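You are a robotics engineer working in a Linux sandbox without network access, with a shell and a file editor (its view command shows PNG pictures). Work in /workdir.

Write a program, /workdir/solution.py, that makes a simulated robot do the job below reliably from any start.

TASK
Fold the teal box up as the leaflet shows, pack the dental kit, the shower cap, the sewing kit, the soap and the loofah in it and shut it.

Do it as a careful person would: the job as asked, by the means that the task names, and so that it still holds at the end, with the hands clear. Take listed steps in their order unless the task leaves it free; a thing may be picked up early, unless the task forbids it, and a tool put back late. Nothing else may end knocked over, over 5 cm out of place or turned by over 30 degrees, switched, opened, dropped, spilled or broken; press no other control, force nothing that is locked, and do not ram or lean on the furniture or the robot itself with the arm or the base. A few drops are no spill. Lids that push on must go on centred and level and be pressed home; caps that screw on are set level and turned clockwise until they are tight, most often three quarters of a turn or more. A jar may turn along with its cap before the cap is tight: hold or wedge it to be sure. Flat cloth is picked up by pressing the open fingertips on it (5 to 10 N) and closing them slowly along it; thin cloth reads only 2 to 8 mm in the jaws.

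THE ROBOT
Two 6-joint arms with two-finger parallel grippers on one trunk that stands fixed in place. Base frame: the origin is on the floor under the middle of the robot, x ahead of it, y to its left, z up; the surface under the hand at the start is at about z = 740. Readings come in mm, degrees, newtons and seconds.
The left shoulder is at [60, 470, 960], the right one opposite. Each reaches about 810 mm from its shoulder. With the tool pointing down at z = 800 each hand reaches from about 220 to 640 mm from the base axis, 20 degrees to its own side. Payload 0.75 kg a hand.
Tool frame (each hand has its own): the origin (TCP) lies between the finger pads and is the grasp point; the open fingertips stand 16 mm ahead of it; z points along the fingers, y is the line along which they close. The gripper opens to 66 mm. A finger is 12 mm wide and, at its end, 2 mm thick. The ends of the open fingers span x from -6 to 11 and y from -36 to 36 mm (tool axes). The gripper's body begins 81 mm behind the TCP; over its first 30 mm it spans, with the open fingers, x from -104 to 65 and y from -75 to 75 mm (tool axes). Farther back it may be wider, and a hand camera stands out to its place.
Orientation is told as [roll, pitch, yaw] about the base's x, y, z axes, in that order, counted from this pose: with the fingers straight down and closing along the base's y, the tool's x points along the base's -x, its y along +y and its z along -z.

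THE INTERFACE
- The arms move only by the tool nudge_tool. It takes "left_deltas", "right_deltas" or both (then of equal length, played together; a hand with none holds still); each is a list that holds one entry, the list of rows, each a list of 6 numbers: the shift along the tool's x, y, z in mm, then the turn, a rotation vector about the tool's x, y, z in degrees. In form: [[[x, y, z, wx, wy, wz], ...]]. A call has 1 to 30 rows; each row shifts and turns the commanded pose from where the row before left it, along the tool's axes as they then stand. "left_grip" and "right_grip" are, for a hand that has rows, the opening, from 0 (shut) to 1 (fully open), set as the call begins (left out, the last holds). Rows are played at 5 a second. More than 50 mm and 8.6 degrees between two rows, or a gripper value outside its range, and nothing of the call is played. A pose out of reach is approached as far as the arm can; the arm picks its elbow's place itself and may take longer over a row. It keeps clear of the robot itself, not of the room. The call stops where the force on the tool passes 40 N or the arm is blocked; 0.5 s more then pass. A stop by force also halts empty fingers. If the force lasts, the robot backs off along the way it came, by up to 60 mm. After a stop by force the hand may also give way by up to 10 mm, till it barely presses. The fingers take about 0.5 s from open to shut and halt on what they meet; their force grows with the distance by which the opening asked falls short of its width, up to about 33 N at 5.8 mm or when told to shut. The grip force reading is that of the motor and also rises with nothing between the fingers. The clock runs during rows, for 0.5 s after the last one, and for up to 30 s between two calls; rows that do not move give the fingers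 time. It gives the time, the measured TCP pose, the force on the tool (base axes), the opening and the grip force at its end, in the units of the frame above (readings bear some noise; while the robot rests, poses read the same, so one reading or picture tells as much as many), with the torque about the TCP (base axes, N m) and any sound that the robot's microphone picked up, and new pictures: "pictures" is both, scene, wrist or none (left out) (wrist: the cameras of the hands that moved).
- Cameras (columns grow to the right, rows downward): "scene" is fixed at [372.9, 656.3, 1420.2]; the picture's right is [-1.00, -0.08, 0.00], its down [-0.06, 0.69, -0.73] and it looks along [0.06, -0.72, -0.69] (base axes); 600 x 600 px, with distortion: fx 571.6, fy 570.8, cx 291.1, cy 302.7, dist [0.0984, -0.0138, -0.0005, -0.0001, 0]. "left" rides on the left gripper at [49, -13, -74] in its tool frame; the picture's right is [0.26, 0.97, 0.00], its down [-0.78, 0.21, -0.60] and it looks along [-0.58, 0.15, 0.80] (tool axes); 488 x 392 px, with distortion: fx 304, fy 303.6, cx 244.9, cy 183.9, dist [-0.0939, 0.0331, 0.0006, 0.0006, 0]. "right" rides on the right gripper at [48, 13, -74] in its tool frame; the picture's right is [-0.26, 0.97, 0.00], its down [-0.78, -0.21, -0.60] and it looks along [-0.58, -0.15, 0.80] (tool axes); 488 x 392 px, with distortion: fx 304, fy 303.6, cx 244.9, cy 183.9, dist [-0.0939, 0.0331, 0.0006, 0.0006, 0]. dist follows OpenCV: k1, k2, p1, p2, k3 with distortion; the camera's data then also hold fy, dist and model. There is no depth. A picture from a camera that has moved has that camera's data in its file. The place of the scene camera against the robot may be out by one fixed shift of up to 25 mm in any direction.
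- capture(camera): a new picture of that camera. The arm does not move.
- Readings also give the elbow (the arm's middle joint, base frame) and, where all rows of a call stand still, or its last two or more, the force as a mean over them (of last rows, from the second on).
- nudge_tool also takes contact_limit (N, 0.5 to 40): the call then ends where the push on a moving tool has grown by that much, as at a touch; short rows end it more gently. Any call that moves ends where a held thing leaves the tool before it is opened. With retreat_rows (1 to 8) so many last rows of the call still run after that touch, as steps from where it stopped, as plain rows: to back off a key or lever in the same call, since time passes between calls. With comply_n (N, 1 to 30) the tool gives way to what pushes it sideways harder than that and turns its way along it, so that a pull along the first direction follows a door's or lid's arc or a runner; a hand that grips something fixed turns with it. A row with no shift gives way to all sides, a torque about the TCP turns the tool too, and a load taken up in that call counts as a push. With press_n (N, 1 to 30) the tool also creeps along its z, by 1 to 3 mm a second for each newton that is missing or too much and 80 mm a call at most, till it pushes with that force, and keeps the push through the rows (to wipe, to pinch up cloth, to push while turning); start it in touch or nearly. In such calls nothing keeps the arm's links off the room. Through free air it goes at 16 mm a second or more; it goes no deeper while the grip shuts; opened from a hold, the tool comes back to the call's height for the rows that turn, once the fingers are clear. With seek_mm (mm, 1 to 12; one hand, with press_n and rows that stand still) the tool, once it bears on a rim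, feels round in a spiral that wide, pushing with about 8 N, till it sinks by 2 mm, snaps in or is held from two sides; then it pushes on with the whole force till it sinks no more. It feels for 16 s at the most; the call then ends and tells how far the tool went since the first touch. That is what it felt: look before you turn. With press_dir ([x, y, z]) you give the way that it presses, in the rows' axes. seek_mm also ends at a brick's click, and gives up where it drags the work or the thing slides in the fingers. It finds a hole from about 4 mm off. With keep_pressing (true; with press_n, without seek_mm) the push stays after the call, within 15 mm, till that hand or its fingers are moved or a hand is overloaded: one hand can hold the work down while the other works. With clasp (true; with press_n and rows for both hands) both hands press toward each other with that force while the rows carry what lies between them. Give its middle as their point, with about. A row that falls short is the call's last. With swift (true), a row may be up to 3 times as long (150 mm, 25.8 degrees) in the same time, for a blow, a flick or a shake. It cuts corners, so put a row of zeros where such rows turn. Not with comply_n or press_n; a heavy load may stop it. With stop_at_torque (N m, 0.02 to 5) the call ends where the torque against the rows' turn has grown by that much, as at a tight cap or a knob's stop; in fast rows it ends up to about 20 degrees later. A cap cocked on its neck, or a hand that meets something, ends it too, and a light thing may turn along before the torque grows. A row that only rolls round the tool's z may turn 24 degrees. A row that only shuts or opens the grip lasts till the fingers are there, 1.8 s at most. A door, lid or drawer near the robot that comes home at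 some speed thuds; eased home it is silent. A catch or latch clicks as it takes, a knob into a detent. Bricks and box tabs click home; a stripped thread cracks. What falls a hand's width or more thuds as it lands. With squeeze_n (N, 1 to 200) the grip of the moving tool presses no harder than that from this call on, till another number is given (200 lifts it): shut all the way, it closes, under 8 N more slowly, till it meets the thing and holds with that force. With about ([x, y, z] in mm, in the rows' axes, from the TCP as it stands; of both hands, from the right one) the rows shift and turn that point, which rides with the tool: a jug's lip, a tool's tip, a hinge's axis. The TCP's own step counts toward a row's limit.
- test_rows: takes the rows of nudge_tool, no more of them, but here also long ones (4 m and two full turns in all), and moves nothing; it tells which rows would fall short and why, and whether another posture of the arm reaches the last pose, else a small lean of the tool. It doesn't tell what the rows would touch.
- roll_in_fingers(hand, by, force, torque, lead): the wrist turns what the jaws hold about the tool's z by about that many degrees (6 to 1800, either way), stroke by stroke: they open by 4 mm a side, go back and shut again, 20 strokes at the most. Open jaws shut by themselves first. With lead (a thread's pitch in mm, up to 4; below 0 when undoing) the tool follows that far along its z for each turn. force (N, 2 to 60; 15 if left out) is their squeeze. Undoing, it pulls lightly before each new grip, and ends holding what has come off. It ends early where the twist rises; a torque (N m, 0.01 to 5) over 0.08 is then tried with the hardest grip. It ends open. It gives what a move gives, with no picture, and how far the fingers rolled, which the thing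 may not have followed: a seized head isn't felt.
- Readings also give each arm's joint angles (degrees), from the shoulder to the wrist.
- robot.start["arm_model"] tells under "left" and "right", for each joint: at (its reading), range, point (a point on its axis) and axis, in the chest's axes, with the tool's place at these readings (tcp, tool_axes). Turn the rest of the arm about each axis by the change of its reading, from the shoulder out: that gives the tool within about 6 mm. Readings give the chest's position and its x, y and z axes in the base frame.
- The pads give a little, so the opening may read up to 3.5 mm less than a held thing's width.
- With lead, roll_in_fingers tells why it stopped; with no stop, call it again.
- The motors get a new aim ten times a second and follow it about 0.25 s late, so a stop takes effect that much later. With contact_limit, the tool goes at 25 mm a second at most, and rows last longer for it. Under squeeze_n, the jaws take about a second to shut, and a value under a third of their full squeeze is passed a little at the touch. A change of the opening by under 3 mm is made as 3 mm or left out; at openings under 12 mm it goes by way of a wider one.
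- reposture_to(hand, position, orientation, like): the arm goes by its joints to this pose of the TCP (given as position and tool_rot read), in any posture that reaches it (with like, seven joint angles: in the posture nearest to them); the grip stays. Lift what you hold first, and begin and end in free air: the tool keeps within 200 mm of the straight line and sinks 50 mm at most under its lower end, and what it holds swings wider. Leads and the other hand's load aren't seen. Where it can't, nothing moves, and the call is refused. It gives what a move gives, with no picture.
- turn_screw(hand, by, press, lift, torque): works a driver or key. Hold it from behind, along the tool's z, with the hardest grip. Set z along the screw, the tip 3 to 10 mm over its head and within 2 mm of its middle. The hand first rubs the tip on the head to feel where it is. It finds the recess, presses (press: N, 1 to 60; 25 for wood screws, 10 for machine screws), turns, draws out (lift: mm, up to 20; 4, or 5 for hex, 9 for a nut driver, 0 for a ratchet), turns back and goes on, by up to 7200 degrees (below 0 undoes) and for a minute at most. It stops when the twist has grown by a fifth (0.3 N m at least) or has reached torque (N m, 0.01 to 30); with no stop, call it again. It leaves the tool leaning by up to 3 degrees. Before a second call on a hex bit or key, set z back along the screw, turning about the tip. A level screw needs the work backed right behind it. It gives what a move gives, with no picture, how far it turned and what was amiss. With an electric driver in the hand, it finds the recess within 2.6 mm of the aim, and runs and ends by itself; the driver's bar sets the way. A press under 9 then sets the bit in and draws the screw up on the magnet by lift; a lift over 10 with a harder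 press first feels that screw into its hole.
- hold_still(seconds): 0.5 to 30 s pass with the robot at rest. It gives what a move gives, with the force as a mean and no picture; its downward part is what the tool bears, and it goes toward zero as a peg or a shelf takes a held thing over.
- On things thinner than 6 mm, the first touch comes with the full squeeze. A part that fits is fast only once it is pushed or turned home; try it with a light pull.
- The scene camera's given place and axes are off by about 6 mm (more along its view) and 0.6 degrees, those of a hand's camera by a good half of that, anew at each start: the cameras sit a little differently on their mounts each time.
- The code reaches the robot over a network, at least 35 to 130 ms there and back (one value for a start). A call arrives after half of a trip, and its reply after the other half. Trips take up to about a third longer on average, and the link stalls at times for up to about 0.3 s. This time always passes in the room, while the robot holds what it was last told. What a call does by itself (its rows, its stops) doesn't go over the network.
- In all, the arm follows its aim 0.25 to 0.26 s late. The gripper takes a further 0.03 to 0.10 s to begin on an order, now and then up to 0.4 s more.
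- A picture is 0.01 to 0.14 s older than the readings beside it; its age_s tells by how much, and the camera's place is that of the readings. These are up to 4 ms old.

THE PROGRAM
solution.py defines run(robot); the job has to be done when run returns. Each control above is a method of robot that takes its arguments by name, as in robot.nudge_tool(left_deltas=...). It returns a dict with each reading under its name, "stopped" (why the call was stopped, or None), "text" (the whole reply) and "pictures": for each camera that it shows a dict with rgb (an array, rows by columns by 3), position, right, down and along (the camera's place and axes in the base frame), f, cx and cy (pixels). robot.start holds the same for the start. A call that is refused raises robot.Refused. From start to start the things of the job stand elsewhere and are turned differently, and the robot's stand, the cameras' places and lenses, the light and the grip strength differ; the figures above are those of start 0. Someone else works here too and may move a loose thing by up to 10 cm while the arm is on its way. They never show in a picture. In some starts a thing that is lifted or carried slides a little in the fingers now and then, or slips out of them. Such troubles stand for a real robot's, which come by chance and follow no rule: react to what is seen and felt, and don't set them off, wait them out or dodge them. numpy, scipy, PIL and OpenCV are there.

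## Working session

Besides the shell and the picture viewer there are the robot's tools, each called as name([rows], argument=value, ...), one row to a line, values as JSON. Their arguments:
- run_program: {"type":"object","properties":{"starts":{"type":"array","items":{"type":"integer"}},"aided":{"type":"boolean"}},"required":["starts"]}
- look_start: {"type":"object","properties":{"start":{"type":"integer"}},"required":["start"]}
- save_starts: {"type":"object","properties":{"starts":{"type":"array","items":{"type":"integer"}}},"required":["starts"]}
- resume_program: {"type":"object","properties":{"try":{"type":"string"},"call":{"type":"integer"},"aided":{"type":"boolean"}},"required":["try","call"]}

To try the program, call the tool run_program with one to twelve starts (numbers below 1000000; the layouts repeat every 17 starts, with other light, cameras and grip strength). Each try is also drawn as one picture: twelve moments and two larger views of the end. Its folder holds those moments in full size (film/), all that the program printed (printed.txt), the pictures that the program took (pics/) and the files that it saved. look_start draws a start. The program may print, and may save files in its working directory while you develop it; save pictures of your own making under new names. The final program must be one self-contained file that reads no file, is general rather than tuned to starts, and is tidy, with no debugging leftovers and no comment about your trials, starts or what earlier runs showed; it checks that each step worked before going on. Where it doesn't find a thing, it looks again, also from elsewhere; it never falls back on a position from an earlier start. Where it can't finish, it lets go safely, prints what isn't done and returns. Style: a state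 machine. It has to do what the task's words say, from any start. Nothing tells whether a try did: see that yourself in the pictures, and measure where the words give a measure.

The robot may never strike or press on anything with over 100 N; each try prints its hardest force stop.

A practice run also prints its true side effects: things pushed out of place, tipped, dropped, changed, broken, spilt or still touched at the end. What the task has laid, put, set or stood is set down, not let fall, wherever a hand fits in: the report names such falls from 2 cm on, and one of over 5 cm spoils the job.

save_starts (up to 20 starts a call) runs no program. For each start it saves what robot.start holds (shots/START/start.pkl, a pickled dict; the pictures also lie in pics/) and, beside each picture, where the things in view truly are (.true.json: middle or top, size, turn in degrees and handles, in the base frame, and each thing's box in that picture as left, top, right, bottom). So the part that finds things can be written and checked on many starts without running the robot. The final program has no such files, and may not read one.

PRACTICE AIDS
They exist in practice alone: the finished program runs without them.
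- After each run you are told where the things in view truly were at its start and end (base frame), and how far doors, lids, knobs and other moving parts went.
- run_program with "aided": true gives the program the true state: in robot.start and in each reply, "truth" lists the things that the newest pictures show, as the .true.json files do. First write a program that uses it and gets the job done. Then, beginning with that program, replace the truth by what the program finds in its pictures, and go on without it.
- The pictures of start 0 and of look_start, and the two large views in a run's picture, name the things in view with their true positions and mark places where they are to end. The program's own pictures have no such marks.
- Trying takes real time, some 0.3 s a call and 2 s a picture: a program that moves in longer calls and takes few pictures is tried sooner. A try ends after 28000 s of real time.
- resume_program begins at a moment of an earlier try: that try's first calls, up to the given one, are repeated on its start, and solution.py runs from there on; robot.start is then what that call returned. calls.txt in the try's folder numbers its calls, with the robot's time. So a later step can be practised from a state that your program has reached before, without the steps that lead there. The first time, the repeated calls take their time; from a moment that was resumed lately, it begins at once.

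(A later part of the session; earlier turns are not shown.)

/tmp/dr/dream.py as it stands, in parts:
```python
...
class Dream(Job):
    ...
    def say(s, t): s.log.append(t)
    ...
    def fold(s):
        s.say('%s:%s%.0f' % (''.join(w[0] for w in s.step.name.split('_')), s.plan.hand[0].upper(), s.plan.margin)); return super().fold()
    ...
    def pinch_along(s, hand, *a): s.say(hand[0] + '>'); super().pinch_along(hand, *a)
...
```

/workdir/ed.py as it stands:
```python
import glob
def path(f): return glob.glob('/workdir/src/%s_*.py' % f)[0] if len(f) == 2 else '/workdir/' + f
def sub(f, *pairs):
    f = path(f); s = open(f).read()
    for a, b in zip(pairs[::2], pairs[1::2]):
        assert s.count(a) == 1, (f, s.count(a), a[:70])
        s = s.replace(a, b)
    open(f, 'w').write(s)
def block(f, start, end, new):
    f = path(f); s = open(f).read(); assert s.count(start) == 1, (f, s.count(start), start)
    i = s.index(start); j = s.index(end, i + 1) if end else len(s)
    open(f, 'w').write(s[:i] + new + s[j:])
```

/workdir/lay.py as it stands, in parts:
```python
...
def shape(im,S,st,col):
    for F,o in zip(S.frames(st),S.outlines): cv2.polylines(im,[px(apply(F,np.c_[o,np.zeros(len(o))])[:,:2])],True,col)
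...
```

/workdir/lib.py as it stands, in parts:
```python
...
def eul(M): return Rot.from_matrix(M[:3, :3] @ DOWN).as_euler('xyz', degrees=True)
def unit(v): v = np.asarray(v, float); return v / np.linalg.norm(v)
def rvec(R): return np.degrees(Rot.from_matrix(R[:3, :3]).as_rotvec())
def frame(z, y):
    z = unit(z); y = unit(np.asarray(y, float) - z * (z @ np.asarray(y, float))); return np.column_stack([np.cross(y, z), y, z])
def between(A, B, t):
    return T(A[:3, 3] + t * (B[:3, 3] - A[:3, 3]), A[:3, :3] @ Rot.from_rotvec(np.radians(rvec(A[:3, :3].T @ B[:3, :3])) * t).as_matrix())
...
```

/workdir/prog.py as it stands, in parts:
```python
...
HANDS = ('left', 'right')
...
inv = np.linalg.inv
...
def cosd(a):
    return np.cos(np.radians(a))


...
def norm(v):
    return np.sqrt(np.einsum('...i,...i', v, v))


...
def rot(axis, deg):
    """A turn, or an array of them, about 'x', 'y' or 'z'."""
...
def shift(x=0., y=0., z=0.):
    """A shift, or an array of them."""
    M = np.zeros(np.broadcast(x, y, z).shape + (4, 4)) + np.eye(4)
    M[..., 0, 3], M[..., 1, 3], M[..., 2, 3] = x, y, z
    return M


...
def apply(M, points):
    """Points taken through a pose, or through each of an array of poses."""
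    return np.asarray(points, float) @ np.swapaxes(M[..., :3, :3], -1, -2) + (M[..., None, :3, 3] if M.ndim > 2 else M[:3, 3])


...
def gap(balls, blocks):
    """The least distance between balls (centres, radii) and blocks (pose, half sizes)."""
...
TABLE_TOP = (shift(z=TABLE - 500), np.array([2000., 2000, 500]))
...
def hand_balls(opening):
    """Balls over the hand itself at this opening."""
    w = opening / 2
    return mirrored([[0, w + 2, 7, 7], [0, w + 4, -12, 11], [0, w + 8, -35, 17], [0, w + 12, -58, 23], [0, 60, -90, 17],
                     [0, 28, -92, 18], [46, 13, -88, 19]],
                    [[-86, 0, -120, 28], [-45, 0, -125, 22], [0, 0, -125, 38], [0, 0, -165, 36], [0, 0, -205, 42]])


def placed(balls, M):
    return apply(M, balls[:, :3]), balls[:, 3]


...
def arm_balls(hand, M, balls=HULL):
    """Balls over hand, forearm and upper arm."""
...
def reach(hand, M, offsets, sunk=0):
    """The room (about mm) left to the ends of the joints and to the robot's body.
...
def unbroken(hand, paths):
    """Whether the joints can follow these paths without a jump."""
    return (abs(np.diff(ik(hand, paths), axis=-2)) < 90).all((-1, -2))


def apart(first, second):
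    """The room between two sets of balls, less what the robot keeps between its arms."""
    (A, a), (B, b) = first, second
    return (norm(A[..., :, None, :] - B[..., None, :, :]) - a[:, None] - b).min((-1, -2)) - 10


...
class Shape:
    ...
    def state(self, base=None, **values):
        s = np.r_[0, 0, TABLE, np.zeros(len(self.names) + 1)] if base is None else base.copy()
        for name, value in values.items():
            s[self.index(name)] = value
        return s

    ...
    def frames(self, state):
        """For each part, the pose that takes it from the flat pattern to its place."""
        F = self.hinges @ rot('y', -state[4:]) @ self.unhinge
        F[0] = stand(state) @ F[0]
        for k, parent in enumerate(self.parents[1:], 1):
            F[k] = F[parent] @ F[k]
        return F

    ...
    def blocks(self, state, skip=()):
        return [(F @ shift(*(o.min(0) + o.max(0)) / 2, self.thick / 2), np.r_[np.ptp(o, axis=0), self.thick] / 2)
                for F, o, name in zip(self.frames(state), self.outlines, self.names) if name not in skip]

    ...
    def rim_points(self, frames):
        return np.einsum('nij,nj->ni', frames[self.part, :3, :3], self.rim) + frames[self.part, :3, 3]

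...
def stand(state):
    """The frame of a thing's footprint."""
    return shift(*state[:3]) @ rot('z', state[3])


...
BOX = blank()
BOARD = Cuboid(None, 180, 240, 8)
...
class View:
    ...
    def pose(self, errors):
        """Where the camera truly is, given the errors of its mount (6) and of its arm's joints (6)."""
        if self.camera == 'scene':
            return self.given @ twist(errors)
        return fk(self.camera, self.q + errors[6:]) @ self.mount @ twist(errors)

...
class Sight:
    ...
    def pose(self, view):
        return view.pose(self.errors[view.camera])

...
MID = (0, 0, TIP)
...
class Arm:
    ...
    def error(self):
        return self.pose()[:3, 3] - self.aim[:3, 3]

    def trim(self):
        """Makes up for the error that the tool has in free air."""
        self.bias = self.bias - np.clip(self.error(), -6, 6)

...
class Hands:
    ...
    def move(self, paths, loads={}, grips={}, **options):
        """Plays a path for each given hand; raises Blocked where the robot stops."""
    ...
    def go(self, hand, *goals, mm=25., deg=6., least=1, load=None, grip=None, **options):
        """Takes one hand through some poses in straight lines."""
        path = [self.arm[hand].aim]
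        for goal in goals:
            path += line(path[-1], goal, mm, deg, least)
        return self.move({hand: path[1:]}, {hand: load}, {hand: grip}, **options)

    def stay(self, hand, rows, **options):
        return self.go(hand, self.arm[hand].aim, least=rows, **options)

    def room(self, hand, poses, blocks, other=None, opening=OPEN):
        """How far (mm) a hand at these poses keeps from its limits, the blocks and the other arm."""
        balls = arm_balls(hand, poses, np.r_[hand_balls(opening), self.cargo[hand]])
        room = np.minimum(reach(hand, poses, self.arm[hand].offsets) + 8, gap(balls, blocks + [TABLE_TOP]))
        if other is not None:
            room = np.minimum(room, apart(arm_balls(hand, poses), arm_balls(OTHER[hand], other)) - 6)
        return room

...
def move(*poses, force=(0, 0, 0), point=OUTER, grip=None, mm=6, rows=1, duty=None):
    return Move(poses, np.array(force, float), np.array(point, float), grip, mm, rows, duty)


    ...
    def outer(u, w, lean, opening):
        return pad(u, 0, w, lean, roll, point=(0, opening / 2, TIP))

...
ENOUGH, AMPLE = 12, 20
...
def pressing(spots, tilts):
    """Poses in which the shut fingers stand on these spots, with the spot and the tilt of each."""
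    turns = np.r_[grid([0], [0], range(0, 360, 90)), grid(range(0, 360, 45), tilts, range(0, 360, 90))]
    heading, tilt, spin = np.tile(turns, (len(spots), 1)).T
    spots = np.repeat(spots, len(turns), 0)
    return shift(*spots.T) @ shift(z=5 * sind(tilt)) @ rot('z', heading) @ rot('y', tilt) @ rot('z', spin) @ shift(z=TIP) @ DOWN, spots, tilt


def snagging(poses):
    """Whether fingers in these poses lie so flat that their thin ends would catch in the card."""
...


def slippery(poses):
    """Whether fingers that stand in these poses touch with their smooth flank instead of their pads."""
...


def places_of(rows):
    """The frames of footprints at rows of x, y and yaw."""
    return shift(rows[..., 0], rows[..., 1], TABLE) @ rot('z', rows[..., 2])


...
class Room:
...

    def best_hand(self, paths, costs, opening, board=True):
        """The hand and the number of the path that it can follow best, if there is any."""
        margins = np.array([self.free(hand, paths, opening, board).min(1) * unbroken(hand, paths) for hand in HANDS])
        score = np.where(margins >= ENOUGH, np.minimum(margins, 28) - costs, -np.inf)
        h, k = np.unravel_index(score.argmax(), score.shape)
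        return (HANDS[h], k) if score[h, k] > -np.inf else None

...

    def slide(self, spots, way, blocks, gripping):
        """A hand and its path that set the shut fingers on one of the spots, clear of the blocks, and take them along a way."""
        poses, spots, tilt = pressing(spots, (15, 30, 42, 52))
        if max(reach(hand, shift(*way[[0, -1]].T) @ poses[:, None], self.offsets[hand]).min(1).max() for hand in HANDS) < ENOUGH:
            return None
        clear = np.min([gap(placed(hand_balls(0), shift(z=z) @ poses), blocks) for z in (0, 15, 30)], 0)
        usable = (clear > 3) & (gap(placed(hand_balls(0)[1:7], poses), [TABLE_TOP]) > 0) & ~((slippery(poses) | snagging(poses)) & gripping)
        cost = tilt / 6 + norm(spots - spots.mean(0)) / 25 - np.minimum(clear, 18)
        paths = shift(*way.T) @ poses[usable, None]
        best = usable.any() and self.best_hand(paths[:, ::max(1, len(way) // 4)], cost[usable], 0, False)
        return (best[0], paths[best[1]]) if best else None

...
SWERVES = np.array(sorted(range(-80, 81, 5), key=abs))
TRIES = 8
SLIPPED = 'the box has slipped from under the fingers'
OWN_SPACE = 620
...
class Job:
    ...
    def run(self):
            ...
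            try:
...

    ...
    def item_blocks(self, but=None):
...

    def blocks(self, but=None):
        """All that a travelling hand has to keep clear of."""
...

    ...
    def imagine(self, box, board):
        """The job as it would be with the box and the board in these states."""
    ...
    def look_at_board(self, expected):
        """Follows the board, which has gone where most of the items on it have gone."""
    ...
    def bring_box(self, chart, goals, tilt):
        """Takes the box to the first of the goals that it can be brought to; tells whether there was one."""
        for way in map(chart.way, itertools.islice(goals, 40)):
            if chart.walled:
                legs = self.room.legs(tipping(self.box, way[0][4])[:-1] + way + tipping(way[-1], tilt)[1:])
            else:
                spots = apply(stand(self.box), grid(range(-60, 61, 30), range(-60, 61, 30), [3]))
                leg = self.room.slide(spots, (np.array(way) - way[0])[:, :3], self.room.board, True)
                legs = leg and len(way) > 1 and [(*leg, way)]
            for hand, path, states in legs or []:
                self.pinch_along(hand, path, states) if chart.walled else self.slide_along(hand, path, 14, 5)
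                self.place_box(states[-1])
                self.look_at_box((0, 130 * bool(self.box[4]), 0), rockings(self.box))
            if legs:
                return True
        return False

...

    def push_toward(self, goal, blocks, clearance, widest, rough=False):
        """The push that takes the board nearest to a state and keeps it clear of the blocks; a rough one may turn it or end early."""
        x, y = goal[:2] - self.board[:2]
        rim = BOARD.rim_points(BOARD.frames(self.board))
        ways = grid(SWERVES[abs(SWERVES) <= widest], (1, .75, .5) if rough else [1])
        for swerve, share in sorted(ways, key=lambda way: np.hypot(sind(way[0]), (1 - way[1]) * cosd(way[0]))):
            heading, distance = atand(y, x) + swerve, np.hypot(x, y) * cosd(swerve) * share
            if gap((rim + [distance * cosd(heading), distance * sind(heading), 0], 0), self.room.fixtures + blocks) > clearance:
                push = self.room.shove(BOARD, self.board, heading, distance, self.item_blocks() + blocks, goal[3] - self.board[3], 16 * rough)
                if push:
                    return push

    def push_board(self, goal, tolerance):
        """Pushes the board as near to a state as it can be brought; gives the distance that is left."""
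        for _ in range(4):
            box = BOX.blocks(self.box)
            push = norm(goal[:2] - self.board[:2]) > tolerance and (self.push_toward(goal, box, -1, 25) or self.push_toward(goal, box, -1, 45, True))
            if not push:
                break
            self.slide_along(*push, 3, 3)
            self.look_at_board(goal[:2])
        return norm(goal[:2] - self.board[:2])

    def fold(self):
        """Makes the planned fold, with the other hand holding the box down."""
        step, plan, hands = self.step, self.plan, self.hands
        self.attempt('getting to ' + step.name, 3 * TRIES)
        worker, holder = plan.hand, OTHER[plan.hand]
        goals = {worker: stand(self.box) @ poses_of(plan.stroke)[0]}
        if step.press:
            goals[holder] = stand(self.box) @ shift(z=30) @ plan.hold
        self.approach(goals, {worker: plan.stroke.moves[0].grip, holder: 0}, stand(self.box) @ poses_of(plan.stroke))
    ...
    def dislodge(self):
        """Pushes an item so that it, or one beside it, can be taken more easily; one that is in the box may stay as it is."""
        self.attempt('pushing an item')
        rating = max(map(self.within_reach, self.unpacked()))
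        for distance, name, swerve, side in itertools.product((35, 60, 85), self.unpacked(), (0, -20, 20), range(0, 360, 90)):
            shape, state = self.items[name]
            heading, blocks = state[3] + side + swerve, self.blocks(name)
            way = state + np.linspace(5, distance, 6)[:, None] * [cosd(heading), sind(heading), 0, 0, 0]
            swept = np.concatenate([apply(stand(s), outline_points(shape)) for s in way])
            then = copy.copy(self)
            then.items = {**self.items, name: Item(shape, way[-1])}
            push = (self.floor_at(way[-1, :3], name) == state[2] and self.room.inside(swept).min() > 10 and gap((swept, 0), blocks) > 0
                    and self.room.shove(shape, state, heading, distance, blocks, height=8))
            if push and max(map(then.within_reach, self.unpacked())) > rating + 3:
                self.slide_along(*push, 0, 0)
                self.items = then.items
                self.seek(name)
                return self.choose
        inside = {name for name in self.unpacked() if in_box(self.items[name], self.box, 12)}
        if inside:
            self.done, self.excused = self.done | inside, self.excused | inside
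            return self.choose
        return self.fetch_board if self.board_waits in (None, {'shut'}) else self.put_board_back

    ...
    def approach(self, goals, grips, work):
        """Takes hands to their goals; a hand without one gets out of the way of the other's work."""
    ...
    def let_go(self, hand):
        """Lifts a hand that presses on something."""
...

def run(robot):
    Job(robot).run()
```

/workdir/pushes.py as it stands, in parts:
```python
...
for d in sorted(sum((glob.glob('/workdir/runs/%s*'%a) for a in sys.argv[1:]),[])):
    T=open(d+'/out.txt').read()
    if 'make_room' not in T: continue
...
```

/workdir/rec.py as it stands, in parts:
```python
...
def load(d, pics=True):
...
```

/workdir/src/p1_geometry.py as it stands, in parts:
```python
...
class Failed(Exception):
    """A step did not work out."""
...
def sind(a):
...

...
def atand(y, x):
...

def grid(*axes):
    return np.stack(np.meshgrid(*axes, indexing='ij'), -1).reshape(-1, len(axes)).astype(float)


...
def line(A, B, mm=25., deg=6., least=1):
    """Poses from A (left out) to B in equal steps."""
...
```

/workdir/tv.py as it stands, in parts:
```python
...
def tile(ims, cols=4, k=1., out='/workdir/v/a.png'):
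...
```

```bash
cd /workdir && sed -i "s|    T=open(d+'/out.txt').read()|    if not glob.glob(d+'/out.txt') or not glob.glob(d+'/rec.pkl'): continue\n    T=open(d+'/out.txt').read()|" pushes.py && python3 pushes.py 089 085 083 082 081 080 079 077 076 075 074 073 > /tmp/pushes.txt 2>&1; wc -l /tmp/pushes.txt; python3 - <<'EOF'
import pickle, numpy as np
np.set_printoptions(precision=2,suppress=True,linewidth=200)
D=pickle.load(open('/workdir/pushes.pkl','rb')); names=[l.split(' from')[0] for l in open('/tmp/pushes.txt')]
for n,(a,b,mv,turn,R) in zip(names,D):
    # face frame: x along inward normal
    k=np.argmax(abs(a[:2])-[90,120]); nx=np.zeros(2); nx[k]=-np.sign(a[k]); Q=np.array([nx,[-nx[1],nx[0]]])
    a2,b2,m=Q@a[:2],Q@b[:2],Q@mv; d=b2-a2
    print('%-22s'%n,'face',k,'off %4.0f'%a2[1],'len %3.0f'%np.hypot(*d),'dir %4.0f'%np.degrees(np.arctan2(d[1],d[0])),'| moved %3.0f'%np.hypot(*m),'dir %4.0f'%np.degrees(np.arctan2(m[1],m[0])),'turn %5.1f'%turn,'| n in tool',(np.r_[nx,0]@R))
EOF
```

```text
57 /tmp/pushes.txt
077_start5 133 r       face 1 off   25 len 134 dir  -10 | moved 124 dir   -7 turn   0.5 | n in tool [-0.64  0.67 -0.37]
077_start5 491 r       face 1 off   16 len 130 dir   -4 | moved 118 dir   -6 turn  -0.4 | n in tool [-0.58 -0.74 -0.34]
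079_start13 59 l       face 1 off  -62 len 126 dir   24 | moved 112 dir   21 turn   2.3 | n in tool [-0.97  0.18  0.15]
079_start13 489 r      face 1 off  -47 len 113 dir   15 | moved 102 dir   20 turn   8.7 | n in tool [-0.93  0.26  0.25]
079_start6 63 r        face 0 off   29 len 127 dir  -17 | moved 108 dir   -7 turn   6.6 | n in tool [-0.99  0.1   0.06]
079_start6 604 r       face 0 off   35 len 113 dir  -16 | moved 105 dir  -24 turn  -6.6 | n in tool [-0.74 -0.52 -0.43]
079_start6 617 l       face 1 off   36 len  18 dir  -29 | moved   1 dir  -32 turn  -0.2 | n in tool [-0.99  0.09  0.08]
079_start6 630 l       face 1 off   46 len  11 dir  -55 | moved   4 dir  -13 turn   0.1 | n in tool [-0.99  0.09  0.08]
080_start19 59 r       face 0 off   39 len 133 dir  -22 | moved 120 dir  -19 turn  -8.5 | n in tool [0.78 0.43 0.45]
080_start19 472 r      face 0 off   19 len 123 dir   -7 | moved 113 dir  -15 turn  -6.3 | n in tool [-0.98  0.14 -0.13]
080_start29 79 l       face 0 off   35 len 132 dir  -20 | moved 117 dir   -9 turn  -6.9 | n in tool [-0.86 -0.03  0.51]
080_start31 64 l       face 1 off  -74 len 129 dir   29 | moved 116 dir   30 turn   0.3 | n in tool [-0.9   0.38  0.22]
080_start31 589 r      face 1 off  -63 len 121 dir   23 | moved 115 dir   40 turn  12.1 | n in tool [-0.44 -0.87  0.23]
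080_start31 603 r      face 0 off  -44 len  32 dir   30 | moved  21 dir   27 turn   0.8 | n in tool [-0.78  0.6   0.16]
082_start39 131 r      face 1 off   28 len 126 dir  -13 | moved 112 dir   -7 turn   3.1 | n in tool [-1.   -0.04 -0.02]
082_start40 63 r       face 0 off   36 len 122 dir  -19 | moved 105 dir   -9 turn   8.1 | n in tool [-0.99  0.11  0.06]
082_start40 77 l       face 1 off  -53 len  26 dir   28 | moved  13 dir   17 turn   1.6 | n in tool [-0.97  0.19  0.17]
082_start40 505 r      face 0 off   63 len 122 dir  -23 | moved 116 dir  -30 turn  -4.5 | n in tool [-0.76 -0.48 -0.44]
082_start43 92 l       face 0 off  -36 len 124 dir   21 | moved 110 dir    3 turn   3.5 | n in tool [-0.79 -0.39  0.47]
082_start43 109 r      face 1 off   41 len  45 dir   -1 | moved  31 dir  -33 turn  -8.5 | n in tool [-0.9   0.44 -0.01]
082_start43 651 r      face 0 off  -48 len 129 dir   22 | moved 115 dir   16 turn   5.0 | n in tool [-0.88 -0.36  0.32]
082_start43 665 r      face 0 off  -55 len  11 dir   65 | moved   2 dir   15 turn   0.3 | n in tool [0.92 0.29 0.26]
082_start43 678 r      face 0 off  -55 len  10 dir   97 | moved   2 dir    9 turn   0.5 | n in tool [0.92 0.29 0.26]
083_start39 144 r      face 1 off   24 len 138 dir  -11 | moved 130 dir   -8 turn   0.9 | n in tool [-0.64  0.67 -0.37]
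083_start40 63 r       face 0 off   38 len 127 dir  -19 | moved 110 dir  -12 turn   5.0 | n in tool [-0.99  0.1   0.06]
083_start40 492 r      face 0 off   36 len 117 dir  -14 | moved 110 dir  -21 turn  -6.8 | n in tool [-0.73 -0.55 -0.42]
083_start43 91 l       face 0 off  -36 len 128 dir   20 | moved 113 dir    5 turn   4.6 | n in tool [-0.8  -0.38  0.47]
083_start43 107 r      face 1 off   38 len  36 dir    2 | moved  24 dir   -6 turn  -2.5 | n in tool [-0.92 -0.31  0.25]
083_start43 551 r      face 0 off  -23 len 116 dir   17 | moved  95 dir    7 turn  -4.0 | n in tool [-0.94 -0.27  0.23]
083_start43 566 r      face 0 off  -47 len  12 dir   60 | moved   4 dir    8 turn   0.8 | n in tool [0.91 0.31 0.28]
083_start43 579 r      face 0 off  -57 len  12 dir   52 | moved   1 dir    0 turn   0.1 | n in tool [0.92 0.29 0.27]
083_start43 592 r      face 0 off  -57 len  11 dir   75 | moved   2 dir    5 turn   0.5 | n in tool [0.92 0.29 0.27]
083_start46 80 l       face 0 off   38 len 133 dir  -23 | moved 114 dir   -7 turn  -6.0 | n in tool [-0.86 -0.03  0.5 ]
085_start53 63 l       face 1 off  -62 len  90 dir   25 | moved  78 dir   22 turn  -0.5 | n in tool [-0.94  0.29  0.17]
085_start53 529 r      face 1 off  -69 len  95 dir   31 | moved  78 dir   32 turn   8.7 | n in tool [ 0.91 -0.33  0.25]
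085_start59 130 r      face 0 off   31 len 129 dir  -18 | moved 116 dir  -15 turn  -0.4 | n in tool [-0.99 -0.14 -0.09]
085_start59 525 r      face 0 off   26 len 126 dir  -15 | moved 118 dir  -13 turn   1.4 | n in tool [-0.5  -0.82 -0.29]
085_start63 78 l       face 0 off   37 len 133 dir  -21 | moved 116 dir   -2 turn  -2.0 | n in tool [-0.86 -0.02  0.51]
085_start63 93 l       face 1 off  -90 len  38 dir   14 | moved  28 dir   33 turn   4.0 | n in tool [-1.   -0.04 -0.06]
089_start70 64 l       face 1 off  -76 len 110 dir   29 | moved 101 dir   32 turn   1.5 | n in tool [-0.94  0.3   0.18]
089_start70 492 r      face 1 off   36 len 147 dir   -3 | moved 128 dir  -15 turn -12.3 | n in tool [-0.99 -0.1  -0.01]
089_start70 506 r      face 0 off   36 len  42 dir    2 | moved  28 dir  -32 turn  -8.2 | n in tool [-0.4  -0.89 -0.24]
089_start73 232 r      face 1 off   40 len 124 dir  -17 | moved 115 dir  -12 turn   2.6 | n in tool [ 0.04 -1.   -0.02]
089_start73 550 r      face 1 off   39 len 119 dir  -14 | moved 117 dir  -19 turn  -3.2 | n in tool [-0.72  0.67 -0.18]
089_start74 64 r       face 0 off   38 len 126 dir  -20 | moved 113 dir  -14 turn   5.1 | n in tool [-0.99  0.1   0.06]
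089_start74 484 r      face 0 off   42 len 120 dir  -18 | moved 114 dir  -25 turn  -6.7 | n in tool [-0.72 -0.55 -0.42]
089_start76 135 r      face 0 off   -5 len 132 dir    3 | moved 114 dir   23 turn  23.1 | n in tool [-0.57 -0.71 -0.41]
089_start76 587 r      face 0 off   54 len  88 dir  -29 | moved  86 dir  -30 turn  -0.8 | n in tool [-0.63 -0.52 -0.57]
089_start76 648 r      face 0 off    4 len  60 dir   33 | moved  44 dir    3 turn -12.1 | n in tool [ 0.98 -0.16 -0.15]
089_start76 662 l      face 1 off  -36 len  51 dir   25 | moved  43 dir   21 turn  -1.1 | n in tool [-1.    0.01  0.  ]
089_start77 66 r       face 0 off  -43 len 139 dir   24 | moved 131 dir   23 turn   0.3 | n in tool [-0.92 -0.33 -0.2 ]
089_start77 511 r      face 0 off  -24 len 163 dir   15 | moved 155 dir    5 turn  -2.4 | n in tool [-0.93 -0.28  0.25]
089_start77 526 l      face 0 off   39 len  58 dir  -15 | moved  44 dir  -16 turn  -8.1 | n in tool [-0.88 -0.41  0.24]
089_start77 585 l      face 1 off  -85 len  31 dir   -3 | moved  18 dir   37 turn   5.2 | n in tool [-0.84 -0.39 -0.37]
089_start77 600 r      face 0 off  -59 len  14 dir   38 | moved  27 dir   12 turn   4.9 | n in tool [0.89 0.34 0.31]
089_start80 81 l       face 0 off   40 len 135 dir  -23 | moved 116 dir   -4 turn  -3.4 | n in tool [-0.86 -0.03  0.51]
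089_start80 534 r      face 0 off   45 len 109 dir  -15 | moved  89 dir  -23 turn -16.9 | n in tool [1.   0.07 0.06]
```

```bash
cd /workdir && python3 - <<'EOF'
import pickle, numpy as np
from prog import *
np.set_printoptions(precision=2,suppress=True,linewidth=200)
D=pickle.load(open('/workdir/pushes.pkl','rb')); names=[l.split(' from')[0] for l in open('/tmp/pushes.txt')]
rows=[]
for n,(a,b,mv,turn,R) in zip(names,D):
    k=np.argmax(abs(a[:2])-[90,120]); nx=np.zeros(2); nx[k]=-np.sign(a[k]); Q=np.array([nx,[-nx[1],nx[0]]]); half=(90,120)[k]
    a2,b2=Q@a[:2],Q@b[:2]; d=b2-a2
    if np.hypot(*d)<55: continue
    e=Q@apply(rot('z',-turn),np.r_[b[:2]-mv,0])[:2]
    c=a2+d*(e[0]-a2[0])/d[0]; ang=np.degrees(np.arctan2(d[1],d[0]))
    lever=c[1]+half*np.tan(np.radians(ang))
    rows.append(((e[1]-c[1])*np.sign(ang),'%-18s slant %3.0f gap %3.0f z %2.0f lever %3.0f turn %3.0f'%(n,ang,-e[0]-half,b[2],lever,turn),np.r_[nx,0]@R,R[2]))
for r in sorted(rows,key=lambda r:r[0]): print('slip %3.0f'%r[0],r[1],'n',r[2],'up',r[3])
EOF
grep -n "slide_along\|push_board\|look_at_board" dream.py
```

```text
slip  -5 082_start40 505 r  slant -23 gap  11 z  2 lever  22 turn  -5 n [-0.76 -0.48 -0.44] up [ 0.5  -0.   -0.86]
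slip  -5 080_start19 472 r  slant  -7 gap   8 z -0 lever   7 turn  -6 n [-0.98  0.14 -0.13] up [ 0.   -0.67 -0.74]
slip  -4 080_start31 589 r  slant  23 gap   6 z  4 lever  -9 turn  12 n [-0.44 -0.87  0.23] up [ 0.   -0.26 -0.97]
slip  -4 077_start5 491 r   slant  -4 gap   8 z  3 lever   7 turn  -0 n [-0.58 -0.74 -0.34] up [ 0.5   0.   -0.86]
slip  -3 079_start6 604 r   slant -16 gap  11 z  1 lever   8 turn  -7 n [-0.74 -0.52 -0.43] up [ 0.5  -0.   -0.86]
slip  -3 089_start73 550 r  slant -14 gap   9 z -2 lever   9 turn  -3 n [-0.72  0.67 -0.18] up [ 0.01 -0.25 -0.97]
slip  -2 089_start76 135 r  slant   3 gap   5 z  6 lever   0 turn  23 n [-0.57 -0.71 -0.41] up [-0.01  0.51 -0.86]
slip  -2 083_start40 492 r  slant -14 gap   9 z  1 lever  12 turn  -7 n [-0.73 -0.55 -0.42] up [ 0.5  -0.   -0.86]
slip  -1 089_start74 484 r  slant -18 gap  10 z  2 lever  11 turn  -7 n [-0.72 -0.55 -0.42] up [ 0.5  -0.01 -0.86]
slip  -0 089_start70 64 l   slant  29 gap   4 z  1 lever  -4 turn   2 n [-0.94  0.3   0.18] up [-0.    0.5  -0.87]
slip  -0 089_start76 587 r  slant -29 gap  13 z  5 lever   3 turn  -1 n [-0.63 -0.52 -0.57] up [ 0.68 -0.01 -0.73]
slip  -0 089_start70 492 r  slant  -3 gap   4 z -1 lever  28 turn -12 n [-0.99 -0.1  -0.01] up [ 0.01  0.   -1.  ]
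slip   0 080_start31 64 l   slant  29 gap   4 z  1 lever   0 turn   0 n [-0.9   0.38  0.22] up [-0.    0.5  -0.87]
slip   0 085_start59 525 r  slant -15 gap   9 z  2 lever   0 turn   1 n [-0.5  -0.82 -0.29] up [ 0.5  -0.   -0.86]
slip   3 089_start73 232 r  slant -17 gap   5 z  6 lever   2 turn   3 n [ 0.04 -1.   -0.02] up [-0.5  -0.   -0.86]
slip   3 085_start53 63 l   slant  25 gap   4 z  1 lever  -2 turn  -0 n [-0.94  0.29  0.17] up [ 0.    0.5  -0.86]
slip   4 089_start77 66 r   slant  24 gap   7 z  2 lever  -1 turn   0 n [-0.92 -0.33 -0.2 ] up [ 0.    0.5  -0.86]
slip   4 077_start5 133 r   slant -10 gap   9 z  5 lever   3 turn   0 n [-0.64  0.67 -0.37] up [ 0.5   0.   -0.87]
slip   4 083_start39 144 r  slant -11 gap  10 z -0 lever   0 turn   1 n [-0.64  0.67 -0.37] up [ 0.5   0.   -0.87]
slip   4 089_start74 64 r   slant -20 gap   4 z  1 lever   1 turn   5 n [-0.99  0.1   0.06] up [-0.    0.5  -0.87]
slip   5 083_start40 63 r   slant -19 gap   5 z  1 lever   2 turn   5 n [-0.99  0.1   0.06] up [-0.    0.5  -0.87]
slip   5 082_start40 63 r   slant -19 gap   5 z  0 lever   0 turn   8 n [-0.99  0.11  0.06] up [ 0.    0.5  -0.87]
slip   6 085_start59 130 r  slant -18 gap   5 z  1 lever  -1 turn  -0 n [-0.99 -0.14 -0.09] up [ 0.    0.5  -0.86]
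slip   6 082_start39 131 r  slant -13 gap   6 z -1 lever  -3 turn   3 n [-1.   -0.04 -0.02] up [-0.    0.5  -0.86]
slip   8 089_start76 648 r  slant  33 gap  12 z  0 lever  63 turn -12 n [ 0.98 -0.16 -0.15] up [-0.    0.68 -0.74]
slip   9 079_start6 63 r    slant -17 gap   5 z  1 lever  -3 turn   7 n [-0.99  0.1   0.06] up [ 0.    0.5  -0.86]
slip  10 083_start43 551 r  slant  17 gap   3 z  1 lever   9 turn  -4 n [-0.94 -0.27  0.23] up [ 0.01 -0.67 -0.74]
slip  11 079_start13 489 r  slant  15 gap   6 z  5 lever -14 turn   9 n [-0.93  0.26  0.25] up [-0.26  0.   -0.97]
slip  13 079_start13 59 l   slant  24 gap   6 z  1 lever  -4 turn   2 n [-0.97  0.18  0.15] up [ 0.01  0.67 -0.74]
slip  13 089_start77 526 l  slant -15 gap   6 z  5 lever  13 turn  -8 n [-0.88 -0.41  0.24] up [-0.26 -0.   -0.97]
slip  18 089_start80 534 r  slant -15 gap   9 z  4 lever  17 turn -17 n [1.   0.07 0.06] up [-0.    0.68 -0.74]
slip  22 082_start43 651 r  slant  22 gap   3 z  1 lever  -9 turn   5 n [-0.88 -0.36  0.32] up [ 0.01 -0.67 -0.74]
slip  22 080_start19 59 r   slant -22 gap   6 z -0 lever  -0 turn  -8 n [0.78 0.43 0.45] up [ 0.5  -0.   -0.87]
slip  23 085_start53 529 r  slant  31 gap   9 z  1 lever   9 turn   9 n [ 0.91 -0.33  0.25] up [ 0.26  0.   -0.97]
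slip  23 089_start77 511 r  slant  15 gap  12 z  1 lever   1 turn  -2 n [-0.93 -0.28  0.25] up [ 0.   -0.68 -0.74]
slip  35 080_start29 79 l   slant -20 gap   5 z  5 lever  -2 turn  -7 n [-0.86 -0.03  0.51] up [-0.51  0.   -0.86]
slip  38 083_start43 91 l   slant  20 gap   6 z  7 lever  -1 turn   5 n [-0.8  -0.38  0.47] up [-0.51 -0.   -0.86]
slip  43 082_start43 92 l   slant  21 gap   7 z  8 lever   1 turn   4 n [-0.79 -0.39  0.47] up [-0.51 -0.   -0.86]
slip  43 083_start46 80 l   slant -23 gap   3 z  9 lever  -4 turn  -6 n [-0.86 -0.03  0.5 ] up [-0.5   0.   -0.86]
slip  44 085_start63 78 l   slant -21 gap   4 z  5 lever  -2 turn  -2 n [-0.86 -0.02  0.51] up [-0.51 -0.   -0.86]
slip  45 089_start80 81 l   slant -23 gap   5 z  8 lever  -1 turn  -3 n [-0.86 -0.03  0.51] up [-0.51  0.   -0.86]
44:    def push_board(s, goal, tol): s.say('board%s' % (goal[:2] - s.board[:2])); r = super().push_board(goal, tol); s.say('left%.0f' % r); return r
45:    def slide_along(s, hand, path, press, push):
46:        super().slide_along(hand, path, press, push); s.say('%s:%s%.0f' % ('drag' if press > 5 else 'push', hand[0], np.degrees(np.arccos(-path[0][2, 2]))))
```

```bash
cd /workdir && cp -r src src_089 && sed -n 30,62p dream.py && cat > /tmp/e2.py <<'EOF'
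import sys; sys.path.insert(0, '/workdir')
from ed import *
sub('p6', '''    def best_hand(self, paths, costs, opening, board=True):''', '''    def best_hand(self, paths, costs, opening, board=True, hands=HANDS):''',
"* unbroken(hand, paths) for hand in HANDS])\n        score", "* unbroken(hand, paths) for hand in hands])\n        score",
"return (HANDS[h], k) if score", "return (hands[h], k) if score",
'''def places_of(rows):''', '''def poking(poses, normal):
    """Whether fingers that push along the normal in these poses touch with their smooth ends."""
    return poses[..., :3, 2] @ normal > .2


def places_of(rows):''')
block('p6', '    def slide(self, spots', None, '''    def slide(self, spots, way, blocks, drawback, hands=HANDS):
        """The path for a hand that sets its shut fingers on one of the spots, clear of the blocks, and follows a way of motions."""
        poses, spots, tilt = pressing(spots, (15, 30, 42, 52))
        if max(reach(hand, way[[0, -1]] @ poses[:, None], self.offsets[hand]).min(1).max() for hand in hands) < ENOUGH:
            return None
        clear = np.min([gap(placed(hand_balls(0), shift(z=z) @ poses), blocks) for z in (0, 15, 30)], 0)
        cost = tilt / 6 + norm(spots - spots.mean(0)) / 25 - np.minimum(clear, 18) + drawback(poses)
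        usable = (clear > 3) & (gap(placed(hand_balls(0)[1:7], poses), [TABLE_TOP]) > 0) & (cost < 50)
        paths = way @ poses[usable, None]
        best = usable.any() and self.best_hand(paths[:, ::max(1, len(way) // 4)], cost[usable], 0, False, hands)
        return {best[0]: paths[best[1]]} if best else None

    def shove(self, shape, state, heading, distance, blocks, turn=0, slack=0, height=0):
        """The path for a hand that pushes a cuboid by its side: in line with its middle, or so far aside that it turns as wanted."""
        way, aside = apply(rot('z', heading), [(1, 0, 0), (0, -1, 0)])
        normals = apply(rot('z', state[3]), [(1, 0, 0), (0, 1, 0), (-1, 0, 0), (0, -1, 0)])
        k = np.argmax(normals @ way / np.tile(shape.size[:2], 2))
        slant = normals[k] @ way
        if slant < cosd(29):
            return None
        gain, slipping = np.degrees(np.expm1(distance / 170) / 100), 8 if slack or slant > cosd(12) else 99
        for off in [np.clip(turn / gain, -25, 25), 0] + [off for off in (-22, 22, -45, 45) if abs(off * gain - turn) < slack]:
            spot = state[:3] + [0, 0, height] + off * aside - way * (shape.size[k % 2] / 2 + 16 + off * aside @ normals[k]) / slant
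            push = self.slide(spot[None], shift(*np.outer(way, np.linspace(0, distance + 11 / slant, 9))), blocks + shape.blocks(state),
                              lambda poses: slipping * poking(poses, normals[k]))
            if push:
                return push

    def clasp(self, shape, state, goal, blocks):
        """Paths for both hands that take a cuboid between them, by opposite sides, to another state."""
        way = places_of(np.linspace(state, goal, 9)[:, [0, 1, 3]]) @ inv(stand(state))
        for off, side in itertools.product((0, -35, 35, -65, 65, -95, 95), range(4)):
            frame, (depth, width) = stand(state) @ rot('z', 90 * side), np.roll(shape.size[:2], side) / 2
            paths = {}
            for hand, s in zip(HANDS, (1, -1)):
                if abs(off) < width - 20 and frame[1, 0] > 0 and (paths or s > 0):
                    paths.update(self.slide(apply(frame, [(s * (depth + 18), off, 0)]), way, blocks + shape.blocks(state),
                                            lambda poses: 99 * poking(poses, -s * frame[:3, 0]), [hand]) or {})
            if len(paths) == 2 and apart(*(arm_balls(hand, path) for hand, path in paths.items())).min() > AMPLE + 25:
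                return paths
''')
EOF
python3 /tmp/e2.py; grep -n "best_hand" src/*.py
```

```text
        rng = np.random.default_rng(s.n); s.offs = {h: rng.uniform(-1, 1, 6) * [1.4, .3, .4, 2.7, 3.3, 3.5] * (s.n > 16) for h in HANDS}
        for h in HANDS: s.hands.arm[h].offsets = s.offs[h]; s.hands.arm[h].aim = s.hands.arm[h].pose()
        n = s.n % 17; s.box = BOX.state(x=BX[n][0], y=BX[n][1], yaw=BX[n][2]); s.board = BOARD.state(x=BD[n][0], y=BD[n][1], yaw=BD[n][2])
        for name, shape in ITEMS.items():
            t = LAY[n][1].get(name)
            if t: s.items[name] = Item(shape, shape.state(x=t['centre'][0], y=t['centre'][1], z=748, yaw=t['yaw']))
            else: s.done.add(name); s.say('NO ' + name)
        s.room = Room(desk(n), np.array([*LEAF[n][:2], TABLE, LEAF[n][2]]), s.offs); s.refresh_room(); s.board_home = s.board.copy()
        return s.choose
    def choose(s):
        if set(sum(STAGES, [])) <= s.done and not getattr(s, 'kept', 0):
            s.kept = 1; st = s.state; s.state = s.step = s.plan = None; pickle.dump(s, open('/workdir/dreams/%d.pkl' % s.n, 'wb')); s.state = st
        return super().choose()
    def say(s, t): s.log.append(t)
    def push_board(s, goal, tol): s.say('board%s' % (goal[:2] - s.board[:2])); r = super().push_board(goal, tol); s.say('left%.0f' % r); return r
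    def slide_along(s, hand, path, press, push):
        super().slide_along(hand, path, press, push); s.say('%s:%s%.0f' % ('drag' if press > 5 else 'push', hand[0], np.degrees(np.arccos(-path[0][2, 2]))))
        if press == 3:
            d = path[-1][:2, 3] - path[0][:2, 3]; d *= 1 - 12 / norm(d); s.board[:2] += d
            for it in s.items.values(): it.state[:2] += d * (it.state[2] > 747)
    def move_box(s):
        r = super().move_box(); s.say('->%s' % s.box[[0, 1, 3, 4]]); return r
    def set_out(s):
        r = super().set_out(); s.say('=>%s' % s.box[[0, 1, 3]]); return r
    def fold(s):
        s.say('%s:%s%.0f' % (''.join(w[0] for w in s.step.name.split('_')), s.plan.hand[0].upper(), s.plan.margin)); return super().fold()
    def put(s, n, way):
        super().put(n, way); s.say(n[:2] + ':' + way.hand[0] + '%.0f' % np.degrees(np.arccos(-way.grip[2, 2] * .99999)) + ('' if in_box(s.items[n], s.box, 4) else '~'))
    def pinch_along(s, hand, *a): s.say(hand[0] + '>'); super().pinch_along(hand, *a)
    def recover(s, t): s.say('TROUBLE(%s)' % t); return super().recover(t)
if __name__ == '__main__':
    import io, contextlib
    for arg in sys.argv[1:]:
src/p6_plan.py:347:    def best_hand(self, paths, costs, opening, board=True, hands=HANDS):
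src/p6_plan.py:383:        best = usable.any() and self.best_hand(paths[:, ::max(1, len(way) // 4)], cost[usable], 0, False, hands)
```

```bash
cd /workdir && cat > /tmp/e3.py <<'EOF'
import sys; sys.path.insert(0, '/workdir')
from ed import *
sub('p1', 'def grid(*axes):', '''def unit(v):
    return v / (norm(v)[..., None] + 1e-9)


def grid(*axes):''')
sub('p4', '''    def stay(self, hand''', '''    def lead(self, goals, loads, mm=10., least=1):
        """Takes hands in step through as many poses each."""
        poses = {h: np.array([self.arm[h].aim, *goals[h]]) for h in goals}
        counts = np.maximum(np.max([norm(np.diff(P[:, :3, 3], axis=0)) for P in poses.values()], 0) // mm + 1, least).astype(int)
        self.move({h: [M for A, B, n in zip(P, P[1:], counts) for M in line(A, B, mm, 90, n)] for h, P in poses.items()}, loads)

    def stay(self, hand''')
block('p8', '    def slide_along(', '\n\ndef run(robot)', '''    def set_down(self, hand, pose, press):
        hands, arm = self.hands, self.hands.arm[hand]
        hands.go(hand, shift(z=30) @ pose, mm=9)
        arm.trim()
        hands.go(hand, pose, mm=7)
        hands.stay(hand, 3, load=(0, 0, -press, *MID))
        if arm.error()[2] > 5:
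            raise Failed('the fingers stand on something')

    def slide_along(self, paths, press, push):
        """Sets shut fingers down and takes them along their paths with these forces; two hands clasp what lies between them."""
        def play(rows, push, **pace):
            hands.lead({h: shift(*11 * inward[h][rows].T) @ paths[h][rows] for h in paths},
                       {h: (*(push * way + CLASP * inward[h][rows[-1]])[:2], -press, *MID) for h in paths}, **pace)

        hands, arms = self.hands, [self.hands.arm[h] for h in paths]
        tips = {h: apply(path, [MID])[:, 0] * [1, 1, 0] for h, path in paths.items()}
        middle = np.mean([*tips.values()], 0)
        way, inward = unit(middle[-1] - middle[0]), {h: unit(middle - tips[h]) for h in paths}
        self.approach({h: shift(z=55) @ path[0] for h, path in paths.items()}, dict.fromkeys(paths, 0), np.concatenate([*paths.values()]))
        for h, path in paths.items():
            self.set_down(h, path[0], press)
        for _ in range(3):
            k = np.argmin(norm(middle[:-1] - np.mean([apply(arm.aim, MID) for arm in arms], 0)))
            with contextlib.suppress(Blocked):
                if len(arms) == 2:
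                    play([k], 0, least=10)
                play([k + 1], push, mm=6)
                play(range(k + 1, len(middle)), push)
                lag = np.mean([arm.error() for arm in arms], 0)
                for arm in arms:
                    arm.bias[:2] -= np.clip(lag if len(arms) == 2 else min(lag @ way, 0) * way, -15, 15)[:2]
                play([-1], push, least=3)
                break
        for arm in arms:
            arm.bias = np.zeros(3)
        hands.lead({h: [shift(*-9 * inward[h][-1]) @ hands.arm[h].pose()] for h in paths}, dict.fromkeys(paths, (0, 0, -press, *MID)), least=4)
        for h in paths:
            self.let_go(h)
''')
sub('p8', 'TRIES = 8\n', 'CLASP = 8\nTRIES = 8\n',
'''                leg = self.room.slide(spots, (np.array(way) - way[0])[:, :3], self.room.board, True)
                legs = leg and len(way) > 1 and [(*leg, way)]
            for hand, path, states in legs or []:
                self.pinch_along(hand, path, states) if chart.walled else self.slide_along(hand, path, 14, 5)
''', '''                drag = self.room.slide(spots, shift(*(np.array(way) - way[0]).T[:3]), self.room.board, lambda P: 99 * (slippery(P) | snagging(P)))
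                legs = drag and len(way) > 1 and [(*leg, way) for leg in drag.items()]
            for hand, path, states in legs or []:
                self.pinch_along(hand, path, states) if chart.walled else self.slide_along({hand: path}, 14, 5)
''',
"self.slide_along(*push, 3, 3)", "self.slide_along(push, 3, 3)",
"self.slide_along(*push, 0, 0)", "self.slide_along(push, 0, 0)")
block('p8', '    def push_toward(', '    def fold(self)', '''    def push_toward(self, goal, blocks, clearance, widest, rough=False):
        """The push that takes the board nearest to a state and keeps it clear of the blocks; a rough one may turn it or end early."""
        x, y = goal[:2] - self.board[:2]
        ways, obstacles = grid(SWERVES[abs(SWERVES) <= widest], (1, .75, .5) if rough else [1]), self.item_blocks() + blocks
        for swerve, share in sorted(ways, key=lambda way: np.hypot(sind(way[0]), (1 - way[1]) * cosd(way[0]))):
            heading, distance = atand(y, x) + swerve, np.hypot(x, y) * cosd(swerve) * share
            end = np.r_[self.board[:2] + distance * cosd(heading - np.array([0, 90])), goal[2:]]
            if gap((BOARD.rim_points(BOARD.frames(end)), 0), self.room.fixtures + blocks) > clearance:
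                push = (not swerve and self.room.clasp(BOARD, self.board, end, obstacles)
                        or distance > 12 and self.room.shove(BOARD, self.board, heading, distance, obstacles, goal[3] - self.board[3], 16 * rough))
                if push:
                    return push

    def push_board(self, goal, tolerance):
        """Pushes the board as near to a state as it can be brought; tells how far off it still is."""
        def amiss():
            return max(norm(goal[:2] - self.board[:2]), 1.5 * abs(goal[3] - self.board[3]))

        for _ in range(4):
            box = BOX.blocks(self.box)
            push = amiss() > tolerance and (self.push_toward(goal, box, -1, 25) or self.push_toward(goal, box, -1, 45, True))
            if not push:
                break
            self.slide_along(push, 3, 3)
            self.look_at_board(goal[:2])
        return amiss()

''')
sub('dream.py', '''    def slide_along(s, hand, path, press, push):
        super().slide_along(hand, path, press, push); s.say('%s:%s%.0f' % ('drag' if press > 5 else 'push', hand[0], np.degrees(np.arccos(-path[0][2, 2]))))
        if press == 3:
''', '''    def slide_along(s, paths, press, push):
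        super().slide_along(paths, press, push)
        for hand, path in paths.items(): s.say('%s:%s%.0f' % ('drag' if press > 5 else 'push' if len(paths) < 2 else 'CLASP', hand[0], np.degrees(np.arccos(-path[0][2, 2] * .99999))))
        if len(paths) == 2:
            M = path[-1] @ inv(path[0]); new = s.board.copy(); new[:3] = apply(M, s.board[:3]); new[3] += atand(M[1, 0], M[0, 0]); s.items = s.imagine(s.box, new).items; s.board = new
        elif press == 3:
''')
EOF
python3 /tmp/e3.py; ./build.sh; grep -n "def norm" -A2 src/p1_geometry.py;  grep -n "def carried" -A8 src/p*.py; sed -n 10,29p dream.py; tail -16 dream.py; P=2 WAIT=1 timeout 560 ./bg.sh 12 9 8 2
```

```text
60:def norm(v):
61-    return np.sqrt(np.einsum('...i,...i', v, v))
62-
src/p2_shapes.py:96:def carried(state, old, new):
src/p2_shapes.py-97-    """A state that goes along with another thing's move on the table."""
src/p2_shapes.py-98-    return np.r_[apply(stand(new) @ inv(stand(old)), state[:3])[:2], state[2], state[3] + new[3] - old[3], state[4:]]
src/p2_shapes.py-99-
src/p2_shapes.py-100-
src/p2_shapes.py-101-def offset(first, second):
src/p2_shapes.py-102-    """About how far (mm) two states of a thing lie from one another."""
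src/p2_shapes.py-103-    return norm((first - second)[[0, 1, 3]] * [1, 1, 2])
src/p2_shapes.py-104-
Hands.capture = lambda s, *c: (setattr(s.robot, 'pics', s.robot.pics + len(c)), [])[1]
Sight.fit = lambda s, shape, views, state, *a: (state, 0, 999)
Sight.follow = lambda s, shape, views, state, *a: (state.copy(), 0, 999)
Sight.agreement = lambda s, shape, views, states: np.zeros(len(states))
class Robot(Fake):
    pics = 0
    def nudge_tool(s, **k):
        r = super().nudge_tool(**k)
        for h in HANDS:
            if k.get(h + '_grip') == 0:
                s.w[h] = 2.5
                if k.get('squeeze_n') == ITEM_SQUEEZE:
                    it = min(s.job.items.values(), key=lambda i: norm(i.state[:3] - s.job.hands.arm[h].aim[:3, 3]))
                    s.w[h] = it.shape.size[int(abs(stand(it.state)[:3, 1] @ s.cmd[h][:3, 1]) > .7)] - 2
            s.low = min(getattr(s, 'low', 99), reach(h, s.cmd[h], 0))
            if reach(h, s.cmd[h], 0) < 8: s.job.say('LOW%.0f' % reach(h, s.cmd[h], 0))
        s.clicks = 1
        return dict(s.reply(), text='click')
class Dream(Job):
    def survey(s):
        elif os.environ.get('PACK') or 'm' in arg:
            j = pickle.load(open('/workdir/dreams/%d.pkl' % n, 'rb')); r = j.hands.robot; j.state = j.choose; j.log = []
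            for k, v in Dream(Robot(0)).__dict__.items(): j.__dict__.setdefault(k, v)
            j.items = {k: Item(ITEMS[k], s.state) for k, s in j.items.items()}
        if 'm' in arg:
            rng = np.random.default_rng([n, int(arg.split('m')[1])])
            while True:
                name = list(j.items)[rng.integers(len(j.items))]; shape, st = j.items[name]; a = rng.uniform(0, 360)
                new = st + np.r_[rng.uniform(30, 100) * np.array([cosd(a), sind(a)]), 0, rng.uniform(-20, 20), 0]
                if BOARD.bears(j.board, new[:3]) and gap((apply(stand(new), outline_points(shape)), 0), j.item_blocks(name)) > 3: break
            j.items[name] = Item(shape, new); j.say('MOVED %s %s' % (name[:2], (new - st)[:2]))
        n = arg
        try:
            with contextlib.redirect_stdout(io.StringIO()): j.run()
        except Exception: traceback.print_exc()
        print(n, ' '.join(j.log).replace('. ', ' ').replace('.]', ']').replace('  ', ' '), '| DONE' if 'shut' in j.done else '| FAIL', 'sim %.0f calls %d pics %d cpu %.0f low %.0f' % (r.t, r.calls // 2, r.pics, time.time() - t, r.low), flush=True)
9 r:L22 ->[312 274 55  0] board[ 85 -84] push:r30 left0 l> ->[360 162 169  0] l:L28 rfe:L28 lfe:L28 lbe:L18 l> ->[408 114 157  0] rbe:L28 f:L28 i:L28 t:L28 l> ->[408 50 19  0] b:R28 l> ->[632 98 79 36] rw:L28 lw:R19 f:L16 l> =>[312 146  7] board[-85 84] push:r42 CLASP:l15 CLASP:r30 left0 de:l36~ de:l12 se:r36 lo:r12 sh:l24 so:l12 l> ->[392 194 25  0] s:L15 | DONE sim 896 calls 469 pics 197 cpu 240 low 18
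12 drag:l0 ->[312 242 80  0] r:L24 ->[312 242 80  0] board[ 31 -116] CLASP:l52 CLASP:r15 left0 l> ->[392 162 80  0] l:R28 rfe:L22 lfe:L15 lbe:L15 l> ->[328 114 32  0] rbe:L28 f:R19 i:R28 t:L28 l> ->[328 34  8  0] b:R28 l> ->[552 34 56 36] rw:L28 lw:R28 f:L28 l> =>[408 210 26] board[-31 116] CLASP:l52 CLASP:r15 left0 de:l24 so:l48 sh:l48 lo:l24~ lo:l0 se:l12~ se:l12 s:L15 | DONE sim 851 calls 471 pics 199 cpu 269 low 13
8 r:L28 l> ->[351 190 80  0] l:R28 ->[351 190 80  0] board[ 70 -98] push:r30 left1 l> ->[399 110 152  0] rfe:L28 lfe:L20 rbe:L19 l> ->[351 46 158  0] lbe:R28 f:L28 i:L28 t:L28 l> ->[383 222 170  0] b:L28 l> ->[607 158 110 36] rw:L28 lw:R28 f:R28 l> =>[335 94  8] board[-69 97] push:r30 left1 de:l48~ de:l12 se:r24 sh:r24 lo:r12 so:l24 l> ->[335 110 -28  0] s:L15 | DONE sim 833 calls 451 pics 199 cpu 256 low 17
2 r:L28 ->[274 194 43  0] board[ -2 -120] CLASP:l30 CLASP:r0 left0 l> ->[386 146 67  0] l:R28 rfe:L25 lbe:L19 l> ->[322 98 37  0] lfe:R28 rbe:L28 f:R28 i:R28 t:L28 l> ->[322 34  1  0] b:R28 l> ->[546 -78 43 36] rw:L28 lw:R19 f:L28 l> =>[322 34 -17] board[ 2 120] CLASP:l30 CLASP:r0 left0 de:l36~ de:l24 se:r24 sh:r12 so:r0 lo:r0 s:L15 | DONE sim 799 calls 446 pics 189 cpu 237 low 9
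```

```bash
cd /workdir && echo '{"troubles": 8, "folds": 5, "real": 3600, "resume": ["089_start80/job529"]}' > cfg.json
```

```text
(no output)
```

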